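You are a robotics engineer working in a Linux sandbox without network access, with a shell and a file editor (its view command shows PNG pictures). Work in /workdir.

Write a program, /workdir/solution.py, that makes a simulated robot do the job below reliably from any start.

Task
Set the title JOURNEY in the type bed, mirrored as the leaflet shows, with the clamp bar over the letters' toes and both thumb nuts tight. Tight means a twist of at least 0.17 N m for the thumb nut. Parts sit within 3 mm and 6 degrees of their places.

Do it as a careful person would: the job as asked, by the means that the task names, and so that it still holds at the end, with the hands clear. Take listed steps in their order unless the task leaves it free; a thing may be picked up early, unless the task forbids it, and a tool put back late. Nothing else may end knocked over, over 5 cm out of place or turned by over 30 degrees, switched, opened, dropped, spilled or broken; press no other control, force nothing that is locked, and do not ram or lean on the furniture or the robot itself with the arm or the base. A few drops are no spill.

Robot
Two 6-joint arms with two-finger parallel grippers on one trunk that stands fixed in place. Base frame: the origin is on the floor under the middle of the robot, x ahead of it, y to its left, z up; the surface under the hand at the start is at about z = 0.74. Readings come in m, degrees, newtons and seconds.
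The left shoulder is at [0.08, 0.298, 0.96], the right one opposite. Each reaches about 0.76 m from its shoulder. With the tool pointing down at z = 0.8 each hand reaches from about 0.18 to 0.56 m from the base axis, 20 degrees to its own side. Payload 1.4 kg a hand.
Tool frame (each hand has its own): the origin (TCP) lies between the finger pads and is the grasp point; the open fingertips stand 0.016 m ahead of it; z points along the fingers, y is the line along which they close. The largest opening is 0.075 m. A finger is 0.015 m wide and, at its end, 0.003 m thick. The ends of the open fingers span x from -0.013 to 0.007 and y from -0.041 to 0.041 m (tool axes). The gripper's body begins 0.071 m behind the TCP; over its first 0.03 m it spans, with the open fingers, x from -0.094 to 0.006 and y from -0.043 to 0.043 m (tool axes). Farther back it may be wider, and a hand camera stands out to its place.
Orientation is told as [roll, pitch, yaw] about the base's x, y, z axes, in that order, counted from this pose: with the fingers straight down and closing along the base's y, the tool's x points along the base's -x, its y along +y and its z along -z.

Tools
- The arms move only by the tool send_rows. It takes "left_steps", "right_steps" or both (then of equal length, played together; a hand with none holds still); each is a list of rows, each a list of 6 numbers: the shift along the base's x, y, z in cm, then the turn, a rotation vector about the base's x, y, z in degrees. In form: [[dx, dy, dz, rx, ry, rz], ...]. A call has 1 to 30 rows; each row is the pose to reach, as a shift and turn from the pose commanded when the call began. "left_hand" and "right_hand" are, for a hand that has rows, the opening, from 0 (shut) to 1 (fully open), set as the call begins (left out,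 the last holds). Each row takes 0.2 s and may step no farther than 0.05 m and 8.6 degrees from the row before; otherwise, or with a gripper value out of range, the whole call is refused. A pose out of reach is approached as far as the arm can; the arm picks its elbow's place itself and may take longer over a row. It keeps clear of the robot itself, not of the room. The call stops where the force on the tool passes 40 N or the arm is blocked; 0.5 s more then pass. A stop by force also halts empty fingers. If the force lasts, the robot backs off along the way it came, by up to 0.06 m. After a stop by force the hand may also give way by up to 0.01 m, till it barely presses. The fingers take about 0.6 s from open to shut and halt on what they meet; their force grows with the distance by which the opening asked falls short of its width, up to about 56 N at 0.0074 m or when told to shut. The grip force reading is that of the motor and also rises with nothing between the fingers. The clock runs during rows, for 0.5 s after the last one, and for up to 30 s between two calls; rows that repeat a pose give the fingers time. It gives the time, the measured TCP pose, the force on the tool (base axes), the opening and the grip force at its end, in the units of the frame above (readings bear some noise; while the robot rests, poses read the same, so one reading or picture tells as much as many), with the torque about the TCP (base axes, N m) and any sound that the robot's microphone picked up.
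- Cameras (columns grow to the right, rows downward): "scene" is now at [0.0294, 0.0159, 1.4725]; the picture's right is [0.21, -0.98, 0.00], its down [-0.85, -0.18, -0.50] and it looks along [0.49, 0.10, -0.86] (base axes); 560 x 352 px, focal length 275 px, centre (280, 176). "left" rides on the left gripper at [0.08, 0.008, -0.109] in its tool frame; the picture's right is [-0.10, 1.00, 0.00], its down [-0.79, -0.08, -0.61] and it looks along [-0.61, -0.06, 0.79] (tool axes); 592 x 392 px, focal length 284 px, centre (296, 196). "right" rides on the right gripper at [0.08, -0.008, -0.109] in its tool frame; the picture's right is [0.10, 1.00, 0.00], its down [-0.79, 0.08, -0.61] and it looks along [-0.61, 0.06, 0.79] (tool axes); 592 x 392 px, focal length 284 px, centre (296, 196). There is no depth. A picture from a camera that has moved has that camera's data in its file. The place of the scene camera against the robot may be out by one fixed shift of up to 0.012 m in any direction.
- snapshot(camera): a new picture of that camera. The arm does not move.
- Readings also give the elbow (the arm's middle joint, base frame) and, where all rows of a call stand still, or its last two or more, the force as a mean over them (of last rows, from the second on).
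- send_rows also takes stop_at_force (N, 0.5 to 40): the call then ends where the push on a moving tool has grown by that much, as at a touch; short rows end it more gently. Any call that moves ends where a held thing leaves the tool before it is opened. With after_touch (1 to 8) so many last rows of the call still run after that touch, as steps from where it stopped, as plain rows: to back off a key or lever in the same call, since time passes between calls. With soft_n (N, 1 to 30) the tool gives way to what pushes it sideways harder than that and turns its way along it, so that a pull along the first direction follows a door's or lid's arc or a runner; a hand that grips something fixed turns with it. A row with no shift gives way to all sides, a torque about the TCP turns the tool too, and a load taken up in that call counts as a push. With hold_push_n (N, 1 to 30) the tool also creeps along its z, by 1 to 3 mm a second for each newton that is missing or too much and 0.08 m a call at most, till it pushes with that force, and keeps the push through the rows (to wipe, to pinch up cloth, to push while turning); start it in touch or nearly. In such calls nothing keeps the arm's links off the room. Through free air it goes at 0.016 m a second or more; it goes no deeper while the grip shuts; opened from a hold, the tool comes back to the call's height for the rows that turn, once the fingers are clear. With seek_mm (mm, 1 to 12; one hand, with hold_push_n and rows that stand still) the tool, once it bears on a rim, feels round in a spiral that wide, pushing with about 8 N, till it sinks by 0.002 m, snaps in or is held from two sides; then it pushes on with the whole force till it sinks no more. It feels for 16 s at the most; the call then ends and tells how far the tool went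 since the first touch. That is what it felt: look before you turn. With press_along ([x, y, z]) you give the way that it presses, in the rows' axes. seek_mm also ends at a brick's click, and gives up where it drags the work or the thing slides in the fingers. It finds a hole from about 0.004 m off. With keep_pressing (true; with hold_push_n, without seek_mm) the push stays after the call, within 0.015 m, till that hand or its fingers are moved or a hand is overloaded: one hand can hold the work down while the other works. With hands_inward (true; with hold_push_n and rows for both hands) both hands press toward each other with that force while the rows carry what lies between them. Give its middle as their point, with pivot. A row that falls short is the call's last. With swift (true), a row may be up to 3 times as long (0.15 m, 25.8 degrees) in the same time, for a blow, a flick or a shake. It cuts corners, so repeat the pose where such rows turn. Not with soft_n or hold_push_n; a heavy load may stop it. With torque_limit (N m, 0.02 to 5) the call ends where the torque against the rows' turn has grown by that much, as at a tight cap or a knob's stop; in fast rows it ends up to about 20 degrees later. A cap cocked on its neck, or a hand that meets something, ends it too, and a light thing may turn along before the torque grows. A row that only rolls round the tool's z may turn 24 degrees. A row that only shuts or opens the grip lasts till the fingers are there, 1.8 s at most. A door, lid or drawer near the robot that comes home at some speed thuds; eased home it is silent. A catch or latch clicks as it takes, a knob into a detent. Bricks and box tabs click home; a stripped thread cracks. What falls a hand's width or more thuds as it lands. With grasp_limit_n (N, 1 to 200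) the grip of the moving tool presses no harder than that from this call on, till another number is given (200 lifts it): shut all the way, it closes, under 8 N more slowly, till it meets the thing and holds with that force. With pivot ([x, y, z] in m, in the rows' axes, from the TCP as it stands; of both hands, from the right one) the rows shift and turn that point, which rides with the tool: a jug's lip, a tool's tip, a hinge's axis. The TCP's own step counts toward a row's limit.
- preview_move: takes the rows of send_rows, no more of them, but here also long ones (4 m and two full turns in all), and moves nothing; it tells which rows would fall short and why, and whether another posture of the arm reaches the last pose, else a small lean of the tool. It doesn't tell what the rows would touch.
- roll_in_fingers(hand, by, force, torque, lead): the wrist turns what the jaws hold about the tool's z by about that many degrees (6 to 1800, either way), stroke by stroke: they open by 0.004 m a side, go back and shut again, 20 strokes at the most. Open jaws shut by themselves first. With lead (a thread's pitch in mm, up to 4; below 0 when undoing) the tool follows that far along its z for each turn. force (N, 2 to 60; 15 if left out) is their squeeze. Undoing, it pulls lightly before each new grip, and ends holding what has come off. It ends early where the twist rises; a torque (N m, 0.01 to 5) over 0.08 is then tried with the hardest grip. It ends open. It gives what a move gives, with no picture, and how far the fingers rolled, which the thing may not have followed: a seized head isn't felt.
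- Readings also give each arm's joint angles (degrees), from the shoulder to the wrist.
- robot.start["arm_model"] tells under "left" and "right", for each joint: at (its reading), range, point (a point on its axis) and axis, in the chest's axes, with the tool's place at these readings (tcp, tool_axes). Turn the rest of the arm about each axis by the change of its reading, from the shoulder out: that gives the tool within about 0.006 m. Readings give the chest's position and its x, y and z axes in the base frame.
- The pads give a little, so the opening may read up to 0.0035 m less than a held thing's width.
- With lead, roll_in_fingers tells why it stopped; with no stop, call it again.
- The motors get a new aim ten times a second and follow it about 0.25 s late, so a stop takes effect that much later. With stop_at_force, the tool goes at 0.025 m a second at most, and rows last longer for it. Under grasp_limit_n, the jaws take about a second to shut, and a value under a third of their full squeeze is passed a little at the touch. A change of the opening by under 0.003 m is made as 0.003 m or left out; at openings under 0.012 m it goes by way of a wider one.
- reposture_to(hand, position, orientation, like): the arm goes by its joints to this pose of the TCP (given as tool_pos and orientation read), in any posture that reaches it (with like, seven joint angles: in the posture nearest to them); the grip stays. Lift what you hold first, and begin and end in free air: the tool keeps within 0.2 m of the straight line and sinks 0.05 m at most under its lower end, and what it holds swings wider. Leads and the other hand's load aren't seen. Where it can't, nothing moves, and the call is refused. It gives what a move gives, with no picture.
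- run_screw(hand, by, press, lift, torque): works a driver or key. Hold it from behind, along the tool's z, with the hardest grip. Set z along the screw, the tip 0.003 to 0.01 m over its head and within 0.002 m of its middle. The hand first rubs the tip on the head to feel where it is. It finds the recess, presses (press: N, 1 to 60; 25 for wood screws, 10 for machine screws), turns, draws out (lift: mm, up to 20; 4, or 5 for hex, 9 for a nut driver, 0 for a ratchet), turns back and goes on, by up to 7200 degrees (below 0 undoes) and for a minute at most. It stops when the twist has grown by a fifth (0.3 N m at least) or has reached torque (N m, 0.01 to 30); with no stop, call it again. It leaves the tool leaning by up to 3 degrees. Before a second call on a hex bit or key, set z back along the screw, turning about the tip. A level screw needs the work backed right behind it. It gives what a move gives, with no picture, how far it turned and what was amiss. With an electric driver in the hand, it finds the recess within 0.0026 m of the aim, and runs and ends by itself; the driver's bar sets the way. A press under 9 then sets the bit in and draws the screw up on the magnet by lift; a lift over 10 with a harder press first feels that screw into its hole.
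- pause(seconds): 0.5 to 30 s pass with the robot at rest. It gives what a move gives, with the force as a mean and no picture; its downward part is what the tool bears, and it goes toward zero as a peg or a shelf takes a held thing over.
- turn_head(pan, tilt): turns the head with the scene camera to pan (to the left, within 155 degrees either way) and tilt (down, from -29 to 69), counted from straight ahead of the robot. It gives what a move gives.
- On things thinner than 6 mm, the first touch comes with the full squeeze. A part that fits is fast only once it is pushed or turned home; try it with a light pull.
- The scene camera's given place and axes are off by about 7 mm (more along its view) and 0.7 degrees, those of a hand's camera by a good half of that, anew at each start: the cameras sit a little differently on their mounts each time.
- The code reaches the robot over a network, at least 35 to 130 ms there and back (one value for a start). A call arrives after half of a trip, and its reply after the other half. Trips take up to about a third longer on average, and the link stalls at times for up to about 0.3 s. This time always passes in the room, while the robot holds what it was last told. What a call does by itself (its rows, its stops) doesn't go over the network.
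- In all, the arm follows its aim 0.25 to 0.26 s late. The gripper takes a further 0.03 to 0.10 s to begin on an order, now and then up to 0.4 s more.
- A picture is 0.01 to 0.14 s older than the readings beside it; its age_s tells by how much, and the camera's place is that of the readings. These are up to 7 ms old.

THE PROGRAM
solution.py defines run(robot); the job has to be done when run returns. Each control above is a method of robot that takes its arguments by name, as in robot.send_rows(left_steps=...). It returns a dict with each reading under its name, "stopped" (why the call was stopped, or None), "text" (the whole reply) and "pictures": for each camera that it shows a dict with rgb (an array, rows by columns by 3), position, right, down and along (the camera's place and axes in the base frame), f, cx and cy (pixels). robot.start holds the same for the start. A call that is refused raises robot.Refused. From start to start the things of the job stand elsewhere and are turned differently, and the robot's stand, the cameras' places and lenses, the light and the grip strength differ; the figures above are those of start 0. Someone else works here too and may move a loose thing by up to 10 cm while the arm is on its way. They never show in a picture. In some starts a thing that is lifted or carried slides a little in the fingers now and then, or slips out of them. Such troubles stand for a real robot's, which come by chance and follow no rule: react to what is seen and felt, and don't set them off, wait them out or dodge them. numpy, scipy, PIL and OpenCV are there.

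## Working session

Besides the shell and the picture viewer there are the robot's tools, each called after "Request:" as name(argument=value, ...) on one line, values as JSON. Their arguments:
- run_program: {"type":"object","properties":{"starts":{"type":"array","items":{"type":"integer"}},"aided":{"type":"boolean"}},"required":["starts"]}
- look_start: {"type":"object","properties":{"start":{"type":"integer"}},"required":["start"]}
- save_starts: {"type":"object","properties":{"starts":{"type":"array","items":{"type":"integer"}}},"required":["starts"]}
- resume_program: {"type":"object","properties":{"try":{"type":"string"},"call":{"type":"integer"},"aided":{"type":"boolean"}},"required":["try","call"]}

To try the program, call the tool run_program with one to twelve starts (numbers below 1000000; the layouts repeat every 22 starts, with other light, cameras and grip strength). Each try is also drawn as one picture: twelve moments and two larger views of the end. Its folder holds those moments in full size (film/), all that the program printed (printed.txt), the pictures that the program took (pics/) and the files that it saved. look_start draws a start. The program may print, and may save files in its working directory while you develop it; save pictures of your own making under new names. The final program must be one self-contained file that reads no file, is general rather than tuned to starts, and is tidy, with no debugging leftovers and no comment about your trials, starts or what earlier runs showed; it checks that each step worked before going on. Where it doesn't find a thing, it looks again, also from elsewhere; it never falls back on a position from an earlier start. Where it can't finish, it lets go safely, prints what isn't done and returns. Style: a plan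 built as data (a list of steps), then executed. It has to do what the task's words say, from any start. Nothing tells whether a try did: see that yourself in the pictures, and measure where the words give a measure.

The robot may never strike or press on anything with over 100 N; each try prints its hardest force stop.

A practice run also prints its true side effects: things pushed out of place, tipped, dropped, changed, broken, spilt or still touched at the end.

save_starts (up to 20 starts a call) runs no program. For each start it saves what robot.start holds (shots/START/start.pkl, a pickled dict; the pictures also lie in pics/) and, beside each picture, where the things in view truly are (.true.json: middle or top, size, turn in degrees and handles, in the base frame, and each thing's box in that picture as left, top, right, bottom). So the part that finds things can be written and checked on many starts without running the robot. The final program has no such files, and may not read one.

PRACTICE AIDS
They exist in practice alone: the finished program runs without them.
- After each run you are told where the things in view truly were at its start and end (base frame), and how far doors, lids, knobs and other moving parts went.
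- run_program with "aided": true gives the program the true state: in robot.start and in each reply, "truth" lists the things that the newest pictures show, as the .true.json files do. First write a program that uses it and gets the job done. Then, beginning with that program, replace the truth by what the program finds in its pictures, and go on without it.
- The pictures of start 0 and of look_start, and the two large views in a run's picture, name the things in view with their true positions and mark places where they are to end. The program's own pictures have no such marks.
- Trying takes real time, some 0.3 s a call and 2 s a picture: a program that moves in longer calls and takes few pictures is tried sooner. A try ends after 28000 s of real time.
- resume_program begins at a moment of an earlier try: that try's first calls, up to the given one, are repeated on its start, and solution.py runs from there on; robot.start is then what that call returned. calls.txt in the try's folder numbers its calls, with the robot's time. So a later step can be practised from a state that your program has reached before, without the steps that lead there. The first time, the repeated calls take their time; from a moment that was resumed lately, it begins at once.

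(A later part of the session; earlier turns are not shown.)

```bash
cd /workdir; sed -n 180,262p src/b_shapes.py; cat src/c_vision.py src/f_overview.py
```

```text
BOARD_THICKNESS = 8.0


def bed_shape():
    shape, inner, outer = Shape(4), POCKET_END, 79.7
    shape.slab((-117, 117), (-42, 42), (FEET, FLOOR))
    shape.slab((-115.3, 115.3), (-29.1, -5.6), (FLOOR, LEDGE_TOP), 1)
    shape.prism([(-outer, 3.1), (-inner, 3.1), (-inner, REAR), (inner, REAR), (inner, 3.1), (outer, 3.1),
                 (outer, REAR_BACK), (-outer, REAR_BACK)], 2, FLOOR, FENCE_TOP, 1)
    shape.box((-outer, REAR, FLOOR), (outer, REAR_BACK, FENCE_TOP))
    for k in (-1, 1):
        shape.box((k * inner, 3.1, FLOOR), (k * outer, REAR, FENCE_TOP))
        shape.cylinder(k * STUD_X, STUD_Y, 3, LEDGE_TOP, STUD_TOP - 1)
        shape.ring((k * STUD_X, STUD_Y, LEDGE_TOP), 3, 1)
    return shape


def bar_shape():
    shape = Shape(4)
    shape.slab((-113, 113), (-13.7, 13.7), (0, BAR_THICKNESS))
    shape.cylinder(0, 0, KNOB_RADIUS, BAR_THICKNESS, KNOB_TOP)
    for height in (BAR_THICKNESS, KNOB_TOP):
        shape.ring((0, 0, height), KNOB_RADIUS, 1)
    for k in (-1, 1):
        shape.ring((k * STUD_X, 0, BAR_THICKNESS), 3.5, 1, -1)
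    return shape


def nut_shape():
    shape = Shape(2)
    for radius, low, high in ((NUT_RADIUS, HUB_HEIGHT, NUT_HEIGHT), (HUB_RADIUS, 0, HUB_HEIGHT)):
        shape.cylinder(0, 0, radius, low, high)
        shape.ring((0, 0, low), radius, -1)
        shape.ring((0, 0, high), radius, 1)
    shape.marks = [Hole(1, NUT_HEIGHT), Hole(-1, 0)]
    return shape


def board_shape(long, wide):
    shape = Shape(6)
    shape.slab((-long / 2, long / 2), (-wide / 2, wide / 2), (0, BOARD_THICKNESS))
    return shape


BOARDS = {"letter board": (190, 200), "clamp board": (245, 130)}
UNREAD = {f"letter {width} wide": width for width in sorted(set(WIDTHS.values()))}
SHAPES = {"bed": bed_shape(), "bar": bar_shape(), "nut": nut_shape(),
          **{name: board_shape(*size) for name, size in BOARDS.items()},
          **{name: letter_shape(width, name) for name, width in WIDTHS.items()},
          **{name: letter_shape(width) for name, width in UNREAD.items()}}
LETTERS = {**WIDTHS, **UNREAD}

# The ways in which things can lie on a flat top, upright first.
RESTS = {"nut": [rx(0), ry(90), ry(48), ry(180)], "bar": [rx(0), rx(103), rx(-103)],
         **dict.fromkeys(LETTERS, [rx(0), ry(90), ry(-90), rx(-90), rx(110), rx(180)])}


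class Thing:
    def __init__(self, name, frame, score=0.0, evidence=0.0):
        self.name, self.pose, self.score, self.evidence = name, frame, score, evidence

    @property
    def shape(self):
        return SHAPES[self.name]

    @property
    def middle(self):
        return at(self.pose, self.shape.middle)

    def distance(self, points):
        return self.shape.distance(at(inv(self.pose), points))

    def alike_poses(self):
        """All the poses in which the thing would look the same."""
        return [self.pose @ rz(spin) for spin in range(0, 360, {"nut": 10, "bar": 180}.get(self.name, 360))]

    def hides(self, points, eye):
        return self.shape.hides(at(inv(self.pose), points + 2 * unit(eye - points)), at(inv(self.pose), eye))


def floor_at(points, flat_things):
    """The height of the table, or of the flat things on it, under these points."""
    heights = np.full(np.shape(points)[:-1], TABLE)
# ---------------------------------------------------------------- fitting models to a picture

def sample(image, pixels, how=cv2.INTER_LINEAR):
    pixels = np.asarray(pixels, np.float32)
    if pixels.size == 0:
        return np.zeros(pixels.shape[:-1] + image.shape[2:], image.dtype)
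    values = cv2.remap(image, pixels.reshape(len(pixels), -1, 2), None, how)
    return values.reshape(pixels.shape[:-1] + image.shape[2:])


class View:
    """A picture, the pose of its camera, and a mask of the pixels that nothing known covers."""

    def __init__(self, picture, camera):
        self.picture, self.camera, self.eye = picture, camera, camera[:3, 3]
        self.f, self.centre = picture["f"], np.array([picture["cx"], picture["cy"]]) - 0.5
        self.colour = cv2.GaussianBlur(np.asarray(picture["rgb"], np.float32) + 25, (0, 0), 0.7)
        self.free = np.pad(np.ones(np.subtract(self.colour.shape[:2], 4), np.uint8), 2)
        self.screens = []

    def pixels(self, points):
        local = (points - self.eye) @ self.camera[:3, :3]
        return local[..., :2] / np.maximum(local[..., 2:], 1) * self.f + self.centre

    def on_plane(self, pixel, height):
        ray = self.camera[:3, :3] @ np.r_[(pixel - self.centre) / self.f, 1]
        return self.eye + ray * (height - self.eye[2]) / min(ray[2], -1e-3)

    def shows(self, points):
        return sample(self.free, self.pixels(points), cv2.INTER_NEAREST) > 0

    def has(self, place, radius):
        """Whether all round a place is in view, near enough and from steeply enough above."""
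        ring = place + radius * np.array([(1, 0, 0), (-1, 0, 0), (0, 1, 0), (0, -1, 0)])
        return self.shows(ring).all() and unit(self.eye - place)[2] > 0.55 and length(self.eye - place) < 340

    def cover(self, points, rim=2):
        hull = cv2.convexHull(np.clip(np.round(self.pixels(points)), -3000, 3000).astype(np.int32))
        cv2.fillConvexPoly(self.free, hull, 0)
        cv2.polylines(self.free, [hull], True, 0, 2 * rim)

    def without(self, things):
        """The same view with these things masked out."""
        other = View(self.picture, self.camera)
        other.free = self.free.copy()
        for thing in things:
            for part in np.split(thing.shape.corners, [8]) if thing.name == "bar" else [thing.shape.corners]:
                other.cover(at(thing.pose, part))
        return other

    def behind(self, things):
        """The same view, in which models lose the edges that these things hide."""
        other = copy.copy(self)
        other.screens, other.edge_maps = things, self.edge_maps
        return other

    def warmth(self):
        """About 0 on the table and on ink, 0.5 on wood, 1 on brass."""
        return np.log(self.colour[..., 0] / self.colour[..., 2])

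    def edge_maps(self):
        """For eight directions, how near each pixel lies to an edge that runs across that direction."""
        dx, dy = (cv2.Sobel(np.log(self.colour), -1, *order, scale=1 / 8) for order in ((1, 0), (0, 1)))
        xx, xy, yy = (dx * dx).sum(2), (dx * dy).sum(2), (dy * dy).sum(2)
        strength = (xx + yy) / (xx + yy + 0.06 ** 2) * cv2.erode(self.free, np.ones((3, 3)))
        maps = []
        for turn in np.arange(8) * np.pi / 8:
            c, s = math.cos(turn), math.sin(turn)
            share = (xx * c * c + 2 * xy * c * s + yy * s * s) / (xx + yy + 1e-9)
            near = cv2.blur(cv2.dilate((strength * share ** 6).astype(np.float32), np.ones((3, 3))), (5, 5))
            maps.append(np.where(self.free, near, 0.2))
        return np.array(maps)

    def edges_of(self, shape, frame):
        points, tangents = shape.seen_from(at(inv(frame), self.eye))
        points, tangents = at(frame, points), tangents @ frame[:3, :3].T
        shown = ~np.any([thing.hides(points, self.eye) for thing in self.screens], 0)
        return (points[shown], tangents[shown]) if self.screens and shown.any() else (points, tangents)

    def probe(self, points, tangents, reach):
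        """For model edge points: their normals in the picture, the way to the best edge there, and its weight."""
        pixels = self.pixels(points)
        along = unit(self.pixels(points + 0.1 * tangents) - pixels)
        normals = np.c_[-along[:, 1], along[:, 0]]
        steps = np.arange(-math.ceil(2.2 * reach) - 1, math.ceil(2.2 * reach) + 1.01, 0.5)
        rungs = pixels[:, None] + steps[None, :, None] * normals[:, None]
        profile = sum(sample(self.colour, rungs + k * along[:, None]) for k in (-1.3, 0, 1.3)) / 3
        slope = length(profile[:, 2:] - profile[:, :-2]) * sample(self.free, rungs[:, 1:-1], cv2.INTER_NEAREST)
        before, here, after = slope[:, :-2], slope[:, 1:-1], slope[:, 2:]
        peak = (here > before) & (here >= after) & (before > 0) & (after > 0)
        offsets = steps[2:-2] + peak * 0.25 * (before - after) / np.minimum(before - 2 * here + after, -1e-6)
        contrast = (here / np.maximum(profile[:, 2:-2].mean(2), 1)) ** 2
        weights = peak * contrast / (contrast + 0.06 ** 2) * np.exp(-0.5 * (offsets / reach) ** 2)
        best = np.arange(len(points)), weights.argmax(1)
        return normals, offsets[best], weights[best]

    def fit(self, shape, frame, trust, reaches=(3, 2, 2, 1.5, 1, 1), expected=None):
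        """Pulls a model onto the picture's edges; trust tells how firmly it is held near the expected pose."""
        expected = frame if expected is None else expected
        for reach in reaches:
            points, tangents = self.edges_of(shape, frame)
            shown = self.shows(points)
            if shown.sum() < 12:
                return Fit(frame, 0.0, 0.0, 0.0, trust)
            points = points[shown]
            normals, offsets, weights = self.probe(points, tangents[shown], reach)
            local = (points - self.eye) @ self.camera[:3, :3]
            pull = np.c_[normals, -(normals * local[:, :2]).sum(1) / local[:, 2]] * self.f / local[:, 2:]
            pull = pull @ self.camera[:3, :3].T
            jacobian = np.c_[np.radians(np.cross(points - frame[:3, 3], pull)), pull]
            drift, misfit = trust @ apart(frame, expected), 0
            for _ in range(3):
                weighted = jacobian.T * (weights / (0.7 * reach) ** 2 / (1 + (misfit / (0.5 * reach)) ** 2))
                change = np.linalg.solve(weighted @ jacobian + trust, weighted @ offsets - drift)
                misfit = offsets - jacobian @ change
            frame = nudge(frame, change)
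        hits = self.pixels(points) + offsets[:, None] * normals
        shares = 5 / np.exp(-spatial.distance.cdist(hits, hits, "sqeuclidean") / 8).sum(1)
        return Fit(frame, np.average(weights, weights=shares), (weights - 0.4) @ shares, shown.mean(),
                   weighted @ jacobian)

    def scan(self, shape, frame, shifts, most=120):
        """The shift that lays a model best on the picture's edges: the shifted pose and a rough score."""
        points, tangents = self.edges_of(shape, frame)
        along = self.pixels(points + 0.1 * tangents) - self.pixels(points)
        bins = np.round(np.arctan2(along[:, 1], along[:, 0]) / np.pi * 8 + 4).astype(int) % 8
        rarity = np.bincount(bins, minlength=8)[bins] ** -0.5
        chosen = np.searchsorted(np.cumsum(rarity) / rarity.sum(), (np.arange(most) + 0.5) / most)
        axes = self.camera[:3, :3]
        x, y, z = (((points[chosen] - self.eye) @ axes).T[:, None].astype(np.float32)
                   + (shifts @ axes).T[..., None].astype(np.float32))
        scale = np.float32(self.f) / np.maximum(z, 1)
        height, width = self.free.shape
        columns = np.clip(x * scale + np.float32(self.centre[0] + 0.5), 0, width - 1).astype(np.int32)
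        rows = np.clip(y * scale + np.float32(self.centre[1] + 0.5), 0, height - 1).astype(np.int32)
        scores = self.edge_maps.take((bins[chosen] * height + rows) * width + columns).mean(1)
        return move(*shifts[scores.argmax()]) @ frame, scores.max()

    def search(self, shape, frames, shifts, trust, keep, reaches=(4, 3, 2, 2, 1.5, 1, 1)):
        """Scans every guess and fits the most promising ones; the best fit comes first."""
        rough = sorted((self.scan(shape, frame, shifts) for frame in frames), key=lambda pair: -pair[1])
        return ranked(self.fit(shape, frame, trust, reaches) for frame, _ in rough[:keep])

    def ink_match(self, mark, frame):
        """How well the pattern of dark and pale agrees with a glyph or a hole, from -1 to 1."""
        points = at(frame, mark.grid)
        shown = self.shows(points)
        if shown.mean() < 0.6:
            return 0.0
        colour = sample(self.colour, self.pixels(points[shown]))
        return float(np.nan_to_num(np.corrcoef(mark.ink[shown], colour[:, 2] - 1.5 * colour[:, 0])[0, 1]))


class Fit(typing.NamedTuple):
    pose: np.ndarray
    score: float            # how well the model's edges lie on the picture's, from 0 to 1
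    evidence: float         # pixels of edge explained, less those expected in vain; tells rival fits apart
    shown: float
    information: np.ndarray


def ranked(fits):
    return sorted(fits, key=lambda fit: -fit.evidence)

# ---------------------------------------------------------------- the table as the scene camera shows it

def round_kernel(radius):
    return cv2.getStructuringElement(cv2.MORPH_ELLIPSE, (2 * radius + 1, 2 * radius + 1))


def opened(mask, radius):
    return cv2.morphologyEx(mask.astype(np.uint8), cv2.MORPH_OPEN, round_kernel(radius)) > 0


def largest_patch(mask):
    labels, _ = ndimage.label(mask)
    return labels == 1 + np.bincount(labels.ravel(), minlength=2)[1:].argmax()


class Overview:
    """Rough places of the bed and the boards, the spots where small things lie, and where the free table ends."""

    CELL, CORNER = 3.0, np.array([186.0, -720.0])
    CELLS = np.insert(np.moveaxis(np.mgrid[:235, :480], 0, -1) * CELL + CORNER, 2, TABLE + 4, -1)

    def __init__(self, picture, error):
        axes = np.array([picture["right"], picture["down"], picture["along"]]).T
        self.view = View(picture, error @ pose(axes, 1000 * np.array(picture["position"])))
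        x, y = self.CELLS[..., 0], self.CELLS[..., 1]
        logs = np.log(sample(self.view.colour, self.view.pixels(self.CELLS)) + 1)
        logs -= np.median(logs[(x > 240) & (x < 600) & (np.abs(y) < 450)], 0)
        warmth, light = logs[..., 0] - logs[..., 2], logs.mean(-1)
        smooth = ndimage.gaussian_gradient_magnitude(light, 1) < 0.022
        plain = opened(self.view.shows(self.CELLS) & smooth & (np.abs(warmth) < 0.16) & (light > -0.6), 3)
        hull = cv2.convexHull(cv2.findNonZero(largest_patch(plain).astype(np.uint8)))
        table = cv2.fillConvexPoly(np.zeros(plain.shape, np.uint8), hull, 1) > 0
        wood, dark = table & (warmth > 0.25), table & (warmth < 0.25) & (light < -0.55)
        self.things, covered = [], np.zeros(plain.shape, bool)
        for name, mask in (("bed", dark), *((board, wood) for board in BOARDS)):
            for thing in self.rectangles(mask & ~covered, name):
                self.things.append(thing)
                covered |= thing.distance(self.CELLS) < 20
        labels, _ = ndimage.label(opened(~largest_patch(plain | covered), 12))
        beyond = np.isin(labels, np.r_[labels[-1], labels[:, 0], labels[:, -1]]) & (labels > 0)
        self.room = self.CELL * (3 + ndimage.distance_transform_edt(~beyond) - ndimage.distance_transform_edt(beyond))
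        cells = self.CELLS[opened(wood, 1) & (self.room > 6) & (x > 220)]
        _, groups = np.unique(cells // 30, axis=0, return_inverse=True)
        self.spots = np.array([cells[groups == group].mean(0) + (0, 0, 10) for group in set(groups)]).reshape(-1, 3)

    def rectangles(self, mask, name):
        """This flat, four-sided thing where it covers the mask best, if it does so anywhere."""
        size = np.ptp(SHAPES[name].corners[:, :2], axis=0)
        coarse = cv2.blur(mask.astype(np.float32), (2, 2))[::2, ::2]
        around = np.moveaxis(np.mgrid[-27:28, -27:28], 0, -1) * 2 * self.CELL
        found = []
        for turn in range(0, 180, 3):
            outside = (np.abs(around @ rz(turn)[:2, :2]) - size / 2).max(-1)
            template = np.where(outside < 0, 1, -0.7 * (outside < 15)) / (outside < 0).sum()
            match = cv2.filter2D(coarse, -1, template.astype(np.float32), borderType=cv2.BORDER_CONSTANT)
            found.append((match.max(), turn, *np.unravel_index(match.argmax(), match.shape)))
        match, turn, row, column = max(found)
        guesses = [move(*self.CELLS[2 * row, 2 * column, :2], TABLE) @ rz(turn + quarter) for quarter in (0, 90)]
        fits = self.view.search(SHAPES[name], guesses, disc(9, 1.5), belief((0.1, 0.1, 3), (6, 6, 0.1)), 2, (2, 1, 1))
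        return [Thing(name, level(fits[0].pose, TABLE))] if match > 0.45 else []

    def room_at(self, points):
        """How far places are from whatever stands tall at the table's back, or from the table's end."""
        cells = np.round((points[..., :2] - self.CORNER) / self.CELL).astype(int)
        return self.room[tuple(np.moveaxis(np.clip(cells, 0, np.subtract(self.room.shape, 1)), -1, 0))]
```

```bash
cd /workdir; cat src/g_finding.py src/h_bench.py
```

```text
# ---------------------------------------------------------------- finding things in a hand camera's picture

FLAT = belief((0.5, 0.5, 4), (8, 8, 2))         # how well the pose of a thing is known that lies flat
ASKEW = belief(6, 4)
DOUBTFUL, SURE = 0.55, 0.72                     # the scores from which a fit is noted, and believed
WINDOW = np.insert(np.moveaxis(np.mgrid[-11:12, -11:12], 0, -1).reshape(-1, 2) * 1.5, 2, 0, 1)
GLYPH_TURNS = list(itertools.product(WIDTHS, range(0, 360, 10)))


@functools.cache
def glyph_templates():
    """For each letter and turn: which points of the window lie on its face, and the pattern of ink there."""
    faces, patterns = [], []
    for name, turn in GLYPH_TURNS:
        points = at(rz(-turn), WINDOW)[:, :2]
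        face = (np.abs(points) < (WIDTHS[name] / 2 - 0.5, HALF_DEPTH - 0.5)).all(1)
        ink = SHAPES[name].marks[0].inked(points)
        faces.append(face)
        patterns.append(unit(face * (ink - ink[face].mean())))
    return np.array(faces, np.float32).T, np.array(patterns, np.float32).T


def laid_flat(name, frame):
    """The nearest pose in which this thing can rest on a level top, and how many degrees away that is."""
    upwards = np.array([rest[2, :3] for rest in RESTS[name]])
    if name == "nut":
        upwards = np.c_[np.outer(length(upwards[:, :2]), unit(frame[2, :2])), upwards[:, 2]]
    upward = frame[:3, :3] @ upwards[(upwards @ frame[2, :3]).argmax()]
    off = math.degrees(math.acos(min(1.0, upward[2])))
    middle = move(*at(frame, SHAPES[name].middle))
    return middle @ lean(math.degrees(math.atan2(upward[1], upward[0])), -off) @ inv(middle) @ frame, off


class Finder:
    """Looks for the loose things in one view, given the flat things that they may lie on."""

    def __init__(self, view, flat_things, overview, thorough=False):
        self.view, self.flat, self.overview, self.thorough = view, flat_things, overview, thorough

    def cells(self):
        cells = np.insert(np.moveaxis(np.mgrid[-130:131, -130:131], 0, -1) * 2.0 + self.view.eye[:2], 2, 0, -1)
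        cells[..., 2] = ndimage.uniform_filter(floor_at(cells, self.flat), 7) + 12
        return cells

    def peaks(self, mask, radius, least):
        """Places over the table at which a disc of this radius is well filled by the mask, the fullest first."""
        kernel = round_kernel(radius // 2).astype(np.float32)
        filled = sample(mask.astype(np.float32) * self.view.free, self.view.pixels(self.cells))
        filled *= (self.overview.room_at(self.cells) > 0) & (self.cells[..., 0] > 205)
        filled = cv2.GaussianBlur(cv2.filter2D(filled, -1, kernel / kernel.sum()), (0, 0), 2)
        tops = (filled == ndimage.maximum_filter(filled, 11)) & (filled > least)
        spots = self.cells[tops][np.argsort(-filled[tops])]
        return [spot for spot in spots if self.view.has(spot, 9)]

    def grounded(self, name, frame):
        """Slides a pose along the line of sight until it rests on what is under it; also gives the trust in it."""
        laid, off = laid_flat(name, frame)
        middle, corners = at(frame, SHAPES[name].middle), at(frame, SHAPES[name].corners)
        may_lean = self.thorough or np.ptp(floor_at(middle + (corners - middle) * 1.2, self.flat)) > 0
        frame, trust = (frame, ASKEW) if may_lean and off > (2 if name == "bar" else 9) else (laid, FLAT)
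        middle, corners = at(frame, SHAPES[name].middle), at(frame, SHAPES[name].corners)
        lowest = corners[:, 2].min()
        bearing = middle + (corners - middle) * 0.3 if trust is FLAT else corners[corners[:, 2] < lowest + 3]
        drop = lowest - np.sort(floor_at(bearing, self.flat))[len(bearing) // 2]
        return move(*(middle - self.view.eye) * drop / (self.view.eye[2] - middle[2])) @ frame, trust

    def fitted(self, name, frame, trust, reaches=(2, 1.5, 1, 1)):
        shape = SHAPES[name]
        fit = self.view.fit(shape, frame, trust, reaches)
        mark = shape.mark_facing(at(inv(fit.pose), self.view.eye))
        ink = self.view.ink_match(mark, fit.pose) - (0.75 if name == "nut" else 0.55) if mark else 0
        unlikely = 0.06 * (laid_flat(name, fit.pose)[1] > 4)
        score = fit.score + 0.12 if name == "bar" else fit.score * min(1.0, fit.shown / 0.8) + 0.5 * ink
        return Thing(name, fit.pose, score, fit.evidence * (1 - unlikely) + 120 * ink)

    def refined(self, name, frame):
        return self.fitted(name, *self.grounded(name, frame))

    def best_of(self, guesses, radius, keep):
        """Scans (name, pose) guesses, fits the most promising ones and gives the best two, refined."""
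        shifts = disc(radius, 1.5)
        rough = []
        for name, frame in guesses:
            frame, trust = self.grounded(name, frame)
            rough.append((*self.view.scan(SHAPES[name], frame, shifts, 60), name, trust))
        rough.sort(key=lambda entry: -entry[1])
        fits = ranked(self.fitted(name, frame, trust, (3, 2, 2, 1.5, 1)) for frame, _, name, trust in rough[:keep])
        return ranked(self.refined(thing.name, thing.pose) for thing in fits[:2])

    def leans_at(self, spot):
        """How a thing there may lean on the edge of something flat."""
        around = disc(18, 3)
        heights = floor_at(spot + around, self.flat)
        uphill = (heights - heights.mean()) @ around
        return [lean(math.degrees(math.atan2(uphill[1], uphill[0])), -20)] if np.ptp(heights) > 3 else []

    def read_letter(self, spot):
        """The letters that may stand or lean face up about this spot, going by the pattern of ink."""
        faces, patterns = glyph_templates()
        middles, guesses = disc(16.5, 1.5), []
        for leaning in [move()] + self.leans_at(spot):
            plane = move(*spot) @ leaning @ move(z=11)
            colour = sample(self.view.colour, self.view.pixels(at(plane, middles[:, None] + WINDOW)))
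            ink = colour[..., 2] - 1.5 * colour[..., 0]
            ink -= ink.mean()
            match = ink @ patterns / np.sqrt(np.maximum(ink ** 2 @ faces - (ink @ faces) ** 2 / faces.sum(0), 1))
            names = []
            for index in np.argsort(-match.max(0))[:12]:
                name, turn = GLYPH_TURNS[index]
                if name not in names and len(names) < 3 and match[:, index].max() > 0.45:
                    names.append(name)
                    face = plane @ move(*middles[match[:, index].argmax()])
                    guesses += [(name, face @ rz(turn + flip) @ move(z=-FACE))
                                for flip in ((0, 180) if name in "ONS" else (0,))]
        return self.best_of(guesses, 3, 8)

    def tumbled(self, name, spot, rotations, radius=7.5, keep=8):
        middle = SHAPES[name].middle
        return self.best_of([(name, move(*spot - at(turn, middle)) @ turn) for turn in rotations], radius, keep)

    def letter_at(self, spot):
        found = self.read_letter(spot)
        if not found or found[0].score < 0.85:
            leans = [move()] + ([lean(toward, 22) for toward in range(0, 360, 60)] if self.thorough else [])
            blocks = self.tumbled("letter 20 wide", spot, [leaning @ rz(turn) @ rest for leaning in leans
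                                                           for turn in range(0, 360, 15) for rest in RESTS["J"][1:]])
            found += [thing for block in blocks for thing in self.readings(block)]
        return ranked(found)[0]

    def readings(self, block):
        """What an unread letter may be: one of any width, or if its face shows, of any name."""
        shows = SHAPES["O"].mark_facing(at(inv(block.pose), self.view.eye))
        upper_side = round(block.pose[2, 0]) / 2
        return [self.refined(name, block.pose @ move(upper_side * (LETTERS[block.name] - LETTERS[name])))
                for name in (LETTERS if shows else UNREAD)]

    def nut_at(self, spot):
        found = self.tumbled("nut", spot, [move(), ry(180)])
        if found[0].score < 0.85:
            askew = [rz(turn) @ ry(slope) for slope in (22, 48, 68, 90, 112, 135, 158) for turn in range(0, 360, 20)]
            found += self.tumbled("nut", spot, askew, 3, len(askew))
        return ranked(found)[0]

    def bar_at(self, knob):
        guesses = [move(*self.view.on_plane(self.view.pixels(knob), TABLE + height + 20)) @ rz(turn) @ ry(pitch)
                   @ move(z=-20) for height, pitch in ((0, 0), (8, 0), (6, 4), (6, -4)) for turn in range(0, 180, 3)]
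        return self.refined("bar", self.view.search(SHAPES["bar"], guesses, disc(4, 2), ASKEW, 4)[0].pose)

    def again(self, thing, others):
        """A known thing, looked for close to where it was; it stays believed if it shows there at all."""
        finder = Finder(self.view.behind(others), self.flat, self.overview, self.thorough)
        same = finder.best_of([(thing.name, thing.pose)], 7.5, 1)[0]
        if same.score < SURE:
            nods = [nudge(thing.pose, change) for change in 5 * np.r_[np.eye(3, 6), -np.eye(3, 6)]]
            same = finder.best_of([(thing.name, frame) for frame in [same.pose] + nods], 7.5, 7)[0]
        same.evidence *= 1.15 if thing.name == "nut" else 1.04
        if same.score > DOUBTFUL and thing.score >= SURE:
            same.score = max(same.score, SURE)
        rivals = [finder.nut_at(thing.middle)] if thing.name == "nut" else []
        return ranked([same] + (finder.readings(same) if thing.name in UNREAD else rivals))[0]

    def things(self, known):
        """Everything loose that shows in the view, apart from the known things."""
        red, green, _ = np.moveaxis(np.log(self.view.colour), -1, 0)
        knob = red - green > 0.6
        brass = (self.view.colour[..., 1] - 17) > 2.6 * (self.view.colour[..., 2] - 17)
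        warm = (self.view.warmth > 0.33) & (self.view.free > 0)
        off_board = self.view.without([thing for thing in self.flat if thing.name in BOARDS]).free > 0
        dim = green < (np.percentile(green[warm & ~off_board], 65) - 0.3 if (warm & ~off_board).any() else 0)
        letter = np.where(off_board, warm, dim & ndimage.maximum_filter(warm, 7))
        letter &= ~ndimage.maximum_filter(knob | brass, 3)
        found = []
        for mask, radius, least, most, thing_at in ((knob, 8, 0.4, 1, self.bar_at), (brass, 12, 0.4, 4, self.nut_at),
                                                    (letter, 12, 0.3, 14, self.letter_at)):
            covers = [thing for thing in known + found if mask is not brass or thing.name == "nut"]
            for spot in self.peaks(mask & (self.view.without(covers).free > 0), radius, least)[:most]:
                if all(thing.distance(spot) > 5 for thing in found if thing.score > SURE):
                    found.append(thing_at(spot))
        return found


# ---------------------------------------------------------------- what is known about the table

def arm_for(name):
    return "left" if name in LETTERS else "right"


def same_place(a, b):
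    return min(a.distance(b.middle), b.distance(a.middle)) < 2


class Bench:
    """The robot's arms and the things on the table, kept up to date from the pictures."""

    def __init__(self, robot):
        self.robot = robot
        self.arms = {side: Arm(robot, side) for side in SIDES}
        self.overview, self.scene_error = None, move()
        self.bed, self.bed_home, self.boards = None, None, []
        self.loose = []         # things lying about
        self.parts = {}         # what has been set on the bed, in the bed's frame
        self.lost = []          # places from which things have gone

    @property
    def flat(self):
        return [self.bed] + self.boards

    @property
    def mounted(self):
        return [Thing(part.name, self.bed.pose @ part.pose) for part in self.parts.values()]

    def on_bed(self, place):
        return floor_at(place, [self.bed]) > TABLE + FEET

    def dismount(self, key):
        """Counts a part as loose again."""
        part = self.parts.pop(key)
        self.loose.append(Thing(part.name, self.bed.pose @ part.pose, SURE))

    def use(self, side):
        """One arm, with the other out of its way."""
        for arm in self.arms.values():
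            if arm.side != side:
                arm.park()
        return self.arms.get(side)

    def scene_picture(self):
        self.use(None)
        self.robot.turn_head(pan=0, tilt=54)
        return self.robot.snapshot(camera="scene")["pictures"]["scene"]

    def clearance(self, points, without=None):
        """For each set of points: how near it comes to the table or anything on it."""
        nearest = points[..., 2] - TABLE
        low = nearest < 50
        for thing in self.flat + self.mounted + [thing for thing in self.loose if thing is not without]:
            near = low & (np.abs(points[..., :2] - thing.middle[:2]).max(-1) < thing.shape.radius + 25)
            nearest[near] = np.minimum(nearest[near], thing.distance(points[near]))
        return nearest.min(-1)

    def crowding(self, points):
        """What it costs to come this near to the leaflet and the box, which lean or end lower down."""
        room = self.overview.room_at(points) + 0.3 * (points[..., 2] - TABLE)
        return np.maximum(0, 20 - room.min(-1)) / 6

    def strain(self, arm, tools, gaps, without=None):
        """What it costs to have the hand at these poses, among the things; inf where it can't be."""
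        costs = arm.strain(tools)
        gaps, open_to_choice = np.broadcast_to(gaps, costs.shape), np.argwhere(np.isfinite(costs))
        for batch in np.array_split(open_to_choice, 1 + len(open_to_choice) // 2000):
            batch = tuple(batch.T)
            points = hand_points(tools[batch], gaps[batch])
            costs[batch] += (squeeze(self.clearance(points, without) - 1, 5) + self.crowding(points)
                             + squeeze(arm.ahead_of_body(tools[batch]), 15))
        return costs

    def room(self, places, without=None):
        """How far places on the table are from everything else, and from the table's edge."""
        places = places * (1, 1, 0) + (0, 0, TABLE + 4)
        return np.min([other.distance(places) for other in self.flat + self.loose if other is not without]
                      + [self.overview.room_at(places), places[..., 0] - 170], 0)

    def free_place(self, arm, thing):
        """A place on the bare table with room to turn this thing over."""
        places = np.array(list(itertools.product(range(260, 480, 12), range(-60, 500, 12), [TABLE])))
        places[:, 1] *= SIDES[arm.side]
        handy = length(places - (340, 170 * SIDES[arm.side], TABLE))
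        return places[(np.minimum(self.room(places, thing), 40 + thing.shape.radius) - 0.15 * handy).argmax()]

    def cramp(self, thing, frames):
        """What it costs to put a thing down at these poses, for the things that it would come near."""
        return np.maximum(0, 8 - self.room(at_each(frames, thing.shape.points[::5]), thing).min(-1)) / 2

    def see_boards(self, view):
        for board in self.boards:
            if view.shows(view.edges_of(board.shape, board.pose)[0]).mean() > 0.2:
                guesses = [board.pose @ rz(turn + quarter) for turn in (-2, 0, 2) for quarter in (0, 90)]
                fit = view.search(board.shape, guesses, disc(24, 2), belief((0.5, 0.5, 1.5), (6, 6, 2)), 3)[0]
                if fit.score > 0.45 and fit.evidence > 0.8 * board.evidence:
                    board.pose, board.evidence = level(fit.pose, TABLE), fit.evidence

    def see_bed(self, view, arm, turns=range(-12, 13, 3)):
        """Brings the bed's pose up to date; it is looked for where it was, and all round in case it has been moved."""
        def best(around, turns, shifts, reaches):
            screens = [Thing(part.name, around @ part.pose) for part in self.parts.values()]
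            screens += [Thing(arm.load.name, arm.tool @ arm.load.pose)] if arm.load else []
            guesses = [level(around, around[2, 3]) @ rz(turn) for turn in turns]
            trust = belief((0.15, 0.15, 2), (5, 5, 1))
            return view.behind(screens).search(self.bed.shape, guesses, shifts, trust, 3, reaches)[0]

        rough = [best(level(self.bed.pose, TABLE), *extent, (4, 3, 2, 2))
                 for extent in (((-2, 0, 2), disc(9, 3)), (turns, disc(120, 3)))]
        fit = ranked(best(fit.pose, (0,), disc(2, 1), (2, 1.5, 1, 1)) for fit in rough)[0]
        if fit.score > BED_SEEN:
            self.bed.pose = fit.pose
        return fit.score > BED_SEEN

    def views_of_bed(self, arm, spot, distance):
        """Pictures of a spot on the bed, from one viewpoint after another; the bed's pose follows them."""
        been = []
        for _ in range(4):
            tools = self.viewpoints(arm, [at(self.bed.pose, spot)], distance)
            crosswise = np.abs(tools[:, :3, 1] @ self.bed.pose[:3, 0]) - tools[:, 2, 2]
            been.append(tools[(crosswise - sum(length(tools[:, :3, 3] - tool[:3, 3]) < 50 for tool in been)).argmax()])
            arm.travel(been[-1])
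            view = arm.view()
            if self.see_bed(view, arm) or self.see_bed(view, arm, range(0, 360, 3)):
                yield view

    def find_bed(self, arm):
        if not next(self.views_of_bed(arm, self.bed.shape.middle, 260), None):
            raise Trouble("the type bed is not to be seen")

    def see_load(self, view, arm):
        """Finds out how the held thing sits in the fingers: it can slide and turn along the pads, or roll if round."""
        def best(turns, rocks, spins):
            guesses = [tool @ ry(turn) @ rx(rock) @ load.pose @ rz(spin)
                       for turn in turns for rock in rocks for spin in spins]
            shifts = disc(9, 1)[:, (0, 2, 1)] @ tool[:3, :3].T
            return view.search(load.shape, guesses, shifts, trust, 4, (3, 2, 2, 1.5, 1, 1))[0]

        tool, load = arm.tool, arm.load
        axes = np.kron(np.eye(2), tool[:3, :3])
        play = {"bar": (1, 6, 3), "nut": (0.5, 6, 3)}.get(load.name, (0.5, 6, 0.5))
        trust = axes @ belief(play, (4, 0.5, 4)) @ axes.T
        fit = best((0, -8, 8, -16, 16), [0], [0])
        if fit.score < SURE - 0.05:
            rolls = ((-3, 0, 3), range(-21, 22, 3)) if load.name == "bar" else ([0], [0])
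            fit = ranked([fit, best(range(-40, 41, 8), *rolls)])[0]
        if fit.score < DOUBTFUL:
            raise Trouble(f"the {load.name} doesn't sit in the fingers as it should")
        load.pose = inv(tool) @ fit.pose

    def look(self, arm, focus=None, thorough=False):
        """Takes a picture and brings the loose things in it up to date, the one in focus in any case."""
        view = arm.view()
        self.see_boards(view)
        finder = Finder(view, self.flat + self.mounted, self.overview, thorough)
        due = [thing for thing in self.loose if thing is focus or view.has(thing.middle, 16)]
        rivals = [finder.again(thing, self.mounted + [other for other in self.loose if other is not thing])
                  for thing in due]
        fresh = []
        for thing in ranked(rivals + finder.things(self.mounted)):
            if thing.score > DOUBTFUL and not any(same_place(thing, other) for other in fresh):
                fresh.append(thing)
        kept = []
        for old in self.loose:
            new = [thing for thing in fresh if same_place(thing, old)]
            if not new and old in due:
                self.lost += [old.middle] if old.score >= SURE else []
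            elif old is not focus and all(thing.score < min(SURE, old.score) for thing in new):
                kept.append(old)
        self.loose = kept + [thing for thing in fresh if not any(same_place(thing, old) for old in kept)]
        return view

    def viewpoints(self, arm, targets, distance):
        tools = np.concatenate([arm.viewpoints(target, distance) for target in targets])
        tools = tools[self.crowding(hand_points(tools)) == 0]
        if not len(tools):
            raise Trouble(f"the {arm.side} camera can't be brought to look there")
        return tools

    def survey(self, arm, spots, enough=lambda: False, thorough=False):
        """Looks at all these spots, with as few pictures as will do."""
        while len(spots) and not enough():
            first = spots[length(spots - spots.mean(0)).argmax()]
            inward = unit(spots.mean(0) - first)
            try:
                tools = self.viewpoints(arm, [first + inward * step for step in (0, 30, 60)], 225)
            except Trouble:
                spots = spots[length(spots - first) > 1]
                continue
            cameras = tools @ arm.mount
            sights = spots - cameras[:, None, :3, 3]
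            x, y, z = np.moveaxis(sights @ cameras[:, :3, :3], -1, 0)
            seen = (np.abs(x) < 0.75 * z) & (y > -0.55 * z) & (y < -0.2 * z) & (length(sights) < 290)
            worth = (1 + len(spots) * (length(spots - first) < 1)) * unit(sights)[..., 2] ** 2
            arm.travel(tools[(seen * worth).sum(1).argmax()], gap=FULL_GAP)
            view = self.look(arm, thorough=thorough)
            spots = spots[[length(spot - first) > 1 and not view.has(spot, 24) for spot in spots]]

    def known(self, name, least=SURE):
        """Loose things of this name, the surest first; then letters that haven't shown their face, by their width."""
        def doubt(thing):
            return -thing.score if thing.name == name else abs(UNREAD[thing.name] - WIDTHS[name]) / 20 + 2 - thing.score
        names = [name, *UNREAD] if name in WIDTHS else [name]
        return sorted((thing for thing in self.loose if thing.name in names and thing.score >= least), key=doubt)

    def find(self, arm, name):
        """What may be this thing: looks where it is in doubt, where something went missing, then all over."""
        def found():
            return bool(self.known(name))

        named = [thing for thing in self.loose if thing.name == name]
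        if all(thing.score < SURE for thing in named):
            self.survey(arm, np.array([thing.middle for thing in named]), thorough=True)
        while self.lost and not found():
            place = self.lost.pop()
            for radius in (40, 120):
                self.survey(arm, disc(radius, 40) + (*place[:2], TABLE + 14), found, radius < 100)
        for thorough in (False, True):
            if not found():
                spots = Overview(self.scene_picture(), self.scene_error).spots
                self.survey(self.use(arm.side), spots[SIDES[arm.side] * spots[:, 1] > -160], found, thorough)
        if not self.known(name, 0.62):
            raise Trouble(f"the {name} is not to be seen")
        return self.known(name) or self.known(name, 0.62)
```

```bash
cd /workdir; cat src/i_grips.py src/j_handling.py
```

```text
# ---------------------------------------------------------------- choosing grips

REGRIP = 2.5        # what it costs to put a thing down and take it anew
PAD = np.array([(x, 0, z) for z in np.arange(TIP - 1, -6, -2) for back, front, _ in [finger_section(z)]
                for x in np.arange(front - 1, back, -2)])


class Grip(typing.NamedTuple):
    """Where the tool is in a thing's frame, and how wide the thing is there; the fields may be arrays of grips."""
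    tool: np.ndarray
    width: np.ndarray
    cost: np.ndarray

    def pick(self, index):
        return Grip(*(field[index] for field in self))


def pinches(shape, lines, width, leans, asides, depths, least_area):
    """The grips that close along the y axes of these frames and leave enough of the pads on the shape."""
    tools = np.array([line @ ry(angle) @ DOWN @ move(aside, 0, depth - TIP)
                      for line in lines for angle in leans for aside in asides for depth in depths])
    area = 4 * np.min([(shape.distance(at_each(tools, PAD + (0, k * (width / 2 - 0.4), 0))) < 0).sum(1)
                       for k in (-1, 1)], 0)
    tools, area = tools[area >= least_area], area[area >= least_area]
    clear = shape.distance(hand_points(tools, width + 5)).min(1)
    costs = 2 * least_area / area + np.maximum(0, 2.3 - clear)
    return Grip(tools, np.full(len(tools), float(width)), costs).pick(clear > 1.4)


@functools.cache
def grips_on(name):
    shape, all_round = SHAPES[name], range(0, 360, 10)
    if name == "bed":
        lines = [move(x, (REAR + REAR_BACK) / 2, FLOOR) @ rz(turn) for x in range(-56, 57, 14) for turn in (0, 180)]
        return pinches(shape, lines, REAR_BACK - REAR, range(-40, 41, 10), [0], (-3, -5, -7), 50)
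    if name == "bar":
        lines = [move(z=19) @ rz(turn) for turn in range(0, 360, 15)]
        return pinches(shape, lines, 2 * KNOB_RADIUS, range(-40, 41, 10), (0, 2), (3, 6), 40)
    if name == "nut":
        lines = [move(z=(HUB_HEIGHT + NUT_HEIGHT) / 2) @ rz(turn) for turn in (0, 180)]
        return pinches(shape, lines, 2 * NUT_RADIUS, all_round, (0, 2), (-1, 1, 3, 5), 36)
    middle = move(z=BODY / 2)
    kinds = ((middle, 2 * HALF_DEPTH, (-3, 0, 3, 6), (-5, -2.5, 0, 3), 70),
             (middle @ rz(90), LETTERS[name], (0, 3), (-2, 1, 4), 70),
             (middle @ rx(90), BODY, (0, 3), (-2, 1, 4), 110),
             (move(0, -TOE / 2, TOE_HEIGHT), 2 * HALF_DEPTH + TOE, (-3, 0, 3), (1, 4, 7), 50))
    return Grip(*map(np.concatenate, zip(*(pinches(shape, [line, line @ rz(180)], width, all_round, *others)
                                           for line, width, *others in kinds))))


def plan_grip(bench, arm, thing, goal_costs):
    """The pose by which to take a thing, the grip, and where to put it down if that grip won't do yet; or None."""
    grips = grips_on(thing.name)

    def costs_at(frames):
        return bench.strain(arm, np.array(frames)[..., None, :, :] @ grips.tool, grips.width + OPENING, thing)

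    frames = thing.alike_poses()
    pick_costs, onward, via = costs_at(frames) + grips.cost, goal_costs, None
    if thing.name in UNREAD or (pick_costs + goal_costs).min() > goal_costs.min() + grips.cost.min() + 1.5 * REGRIP:
        place = bench.free_place(arm, thing)
        slants = [move(), rx(14), rx(-14), ry(14), ry(-14)]
        drops = np.array([[resting(thing.shape, rz(turn) @ slant @ rest, place, TABLE) for slant in slants]
                          for turn in range(0, 360, 45) for rest in RESTS[thing.name][:4]])
        drop_costs = costs_at(drops) + (bench.cramp(thing, drops) + (np.arange(len(slants)) > 0))[..., None]
        for _ in range(3):
            via = drop_costs + (drop_costs[:, 0] + grips.cost + onward).min(1)[:, None, None] + REGRIP
            onward = np.minimum(goal_costs, via.min((0, 1)))
        if thing.name in UNREAD:
            onward = via.min((0, 1))
    spin, best = np.unravel_index((pick_costs + onward).argmin(), pick_costs.shape)
    if np.isinf(pick_costs[spin, best] + onward[best]):
        return None
    if onward[best] == goal_costs[best]:
        return frames[spin], grips.pick(best), None
    return frames[spin], grips.pick(best), drops.reshape(-1, 4, 4)[via[..., best].argmin()]

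# ---------------------------------------------------------------- taking things and putting them down

def take(bench, arm, thing, frame, grip):
    """Takes a thing and lifts it; gives False if at a close look it lies otherwise than was thought."""
    arm.travel(frame @ grip.tool @ move(z=-STANDOFF), gap=grip.width + OPENING)
    bench.look(arm, thing)
    now = min((other for other in bench.loose if other.name == thing.name),
              key=lambda other: length(other.middle - thing.middle), default=None)
    if now is None:
        return False
    turned, seen = min(((length(apart(alike, frame)[:3]), alike) for alike in now.alike_poses()), key=lambda p: p[0])
    tool = seen @ grip.tool
    if turned > 12 or length(now.middle - thing.middle) > 12 or arm.slack(tool) < -2:
        return False
    arm.reach(tool @ move(z=-22), 1.5)
    if not arm.reach(tool):
        raise Trouble(f"something keeps the fingers from the {thing.name}")
    bench.loose.remove(now)
    bench.lost.append(now.middle)
    arm.shut(grip.width)
    arm.load = Thing(thing.name, inv(grip.tool))
    arm.follow([move(z=36) @ arm.tool], 12)
    bench.see_load(arm.view(), arm)
    bench.lost.pop()
    return True


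def put_down(bench, arm, frame):
    name, tool = arm.load.name, frame @ inv(arm.load.pose)
    arm.travel(move(z=20) @ tool)
    arm.reach(move(z=4) @ tool, 2)
    arm.touch_down()
    arm.let_go()
    bench.loose.append(Thing(name, laid_flat(name, frame)[0], SURE))


def put_aside(bench, arm):
    """Puts the held thing down on the bare table, flat if the hand allows."""
    arm.follow([arm.raised(arm.tool)], 15)
    load, place = arm.load, bench.free_place(arm, arm.load)
    ways = [laid_flat(load.name, tool @ load.pose)[0] for tool in (arm.tool, DOWN)] + [DOWN @ load.pose]
    drops = np.array([resting(load.shape, rz(turn) @ way, place, TABLE) for way in ways for turn in range(0, 360, 15)])
    tools = drops @ inv(load.pose)
    costs = np.minimum(bench.strain(arm, tools, arm.gap + OPENING) + np.repeat((0, 2, 10), len(drops) // 3),
                       arm.strain(tools) + 200 + 100 * tools[:, 2, 2])
    put_down(bench, arm, drops[(costs + bench.cramp(load, drops)).argmin()])


def clear_away(bench, thing):
    """Takes a thing by any grip, with whichever hand can get at it, and puts it on the bare table."""
    for side in sorted(SIDES, key=lambda side: side != arm_for(thing.name)):
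        if plan := plan_grip(bench, bench.arms[side], thing, 0 * grips_on(thing.name).cost):
            arm = bench.use(side)
            if take(bench, arm, thing, *plan[:2]):
                put_aside(bench, arm)
            return
    thing.score = DOUBTFUL
    raise Trouble(f"neither hand can get at the {thing.name}")


def fetch(bench, name, goals):
    """Takes a thing so that it can go to one of these poses in the bed, turning it on the table first if need be."""
    def goal_costs(grips, thing):
        tools = bench.bed.pose @ np.array(goals)[:, None] @ grips.tool
        opened, shut = (bench.strain(arm, tools, grips.width + opening, thing) for opening in (OPENING, -3))
        return (opened + np.minimum(shut, opened + 20)) / 2 + unfitness(name, inv(bench.bed.pose) @ tools, grips)

    for _ in range(10):
        arm = bench.use(arm_for(name))
        things = bench.find(arm, name)
        for thing in things:
            costs = goal_costs(grips_on(thing.name), thing).min(0)
            if np.isinf(costs).all():
                raise Trouble(f"the {arm.side} hand can't get to the place for the {name}")
            if plan := plan_grip(bench, arm, thing, costs):
                break
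        else:
            clear_away(bench, things[0])
            continue
        frame, grip, drop = plan
        if take(bench, arm, thing, frame, grip):
            if drop is None:
                return arm, goals[goal_costs(grip.pick(None), thing).argmin()]
            put_down(bench, arm, drop)
    raise Trouble(f"the {name} couldn't be taken the right way up")


def unfitness(name, tools, grips):
    """What it costs to bring a part to its place with the tool at these poses in the bed's frame."""
    along, upright = np.abs(tools[..., 0, 1]), -tools[..., 2, 2]
    if name in LETTERS:
        return np.where(along < 0.1, 8 * (1 - upright), np.inf)
    if name == "bar":
        return 3 * (1 - along) + 8 * (1 - upright)
    return np.where((upright > 0.999) & (np.abs(grips.tool[..., 0, 3]) < 0.5), 1 - along, np.inf)


def held_at(bench, arm):
    """The held part's pose in the bed's frame."""
    return inv(bench.bed.pose) @ arm.tool @ arm.load.pose


def tool_for(bench, arm, frame):
    return bench.bed.pose @ frame @ inv(arm.load.pose)


def hover(bench, arm, goal):
    """Brings the held part to a pose in the bed's frame, going by pictures that show them both."""
    if length(apart(held_at(bench, arm), goal)[3:]) > 30:
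        arm.travel(tool_for(bench, arm, goal))
    for _ in range(5):
        arm.reach(tool_for(bench, arm, goal), 2)
        view = arm.view()
        bench.see_load(view, arm)
        if not bench.see_bed(view, arm):
            bench.find_bed(arm)
            arm.travel(tool_for(bench, arm, goal))
            continue
        miss = apart(held_at(bench, arm), goal)
        if length(miss[3:]) < 3 and length(miss[:3]) < 2:
            return
    raise Trouble(f"the {arm.load.name} couldn't be lined up with the bed")


def work(bench, arm, shifts, step=4):
    """Moves a hand's aim through these shifts along the bed's axes; the soft joints let the part feel its way."""
    aims = [arm.aim]
    for shift in shifts:
        aims += between(aims[-1], move(*bench.bed.pose[:3, :3] @ shift) @ arm.aim, step)
    arm.send(aims[1:] + aims[-1:])


def caught(bench, arm):
    """Whether the held part has sunk into or onto something, so that it can't be pushed from side to side."""
    arm.ease(-1)
    places = [arm.read[:2, 3]]
    for shift in (11, -22, 11):
        work(bench, arm, [(0, shift, 0)], 6)
        places.append(arm.read[:2, 3])
        if spatial.distance.pdist(places).max() > 7.5:
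            return False
    return True


def feel_in(bench, arm, goal, offsets, is_in):
    """Sets the held part down at one offset after another from a pose in the bed's frame, till it sinks in."""
    hover(bench, arm, move(z=18) @ goal)
    for _ in range(3):
        hover(bench, arm, move(z=8) @ goal)
        arm.reach(tool_for(bench, arm, move(z=4) @ goal), 0.8)
        work(bench, arm, [(0, 0, -14)], 3)
        pressed, shift, drifts, top = arm.aim, np.zeros(3), [], 1.0
        for offset in [*sorted(offsets, key=length), None]:
            miss = apart(held_at(bench, arm), goal)[3:]
            if miss[2] < top - 2.3 and length(miss[:2]) < 6 and is_in():
                return
            drifts.append(miss * (1, 1, 0) - shift)
            if offset is not None:
                shift, top = offset - np.mean(drifts, 0), miss[2]
                arm.dab(move(*bench.bed.pose[:3, :3] @ shift) @ pressed, 18)
        arm.follow([move(z=20) @ arm.tool], 8)
    raise Trouble(f"the {arm.load.name} doesn't go into its place")


def withdraw(bench, arm, on_the_spot):
    """Eases a hand, puts down what it still holds, and brings it up clear of the table."""
    arm.rest()
    arm.ease()
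    if arm.load and arm.gap > 8 and not on_the_spot:
        put_aside(bench, arm)
    elif arm.load or arm.tool[2, 3] < TRAVEL_HEIGHT:
        bench.lost += [arm.tool[:3, 3]] if arm.load else []
        if arm.load and arm.gap > 8:
            arm.touch_down()
        arm.let_go()


def recover(bench):
    for arm in bench.arms.values():
        for attempt in range(4):
            try:
                withdraw(bench, arm, attempt > 1)
                break
            except (Trouble, bench.robot.Refused) as trouble:
                print(f"Withdrawing: {trouble}.")
```

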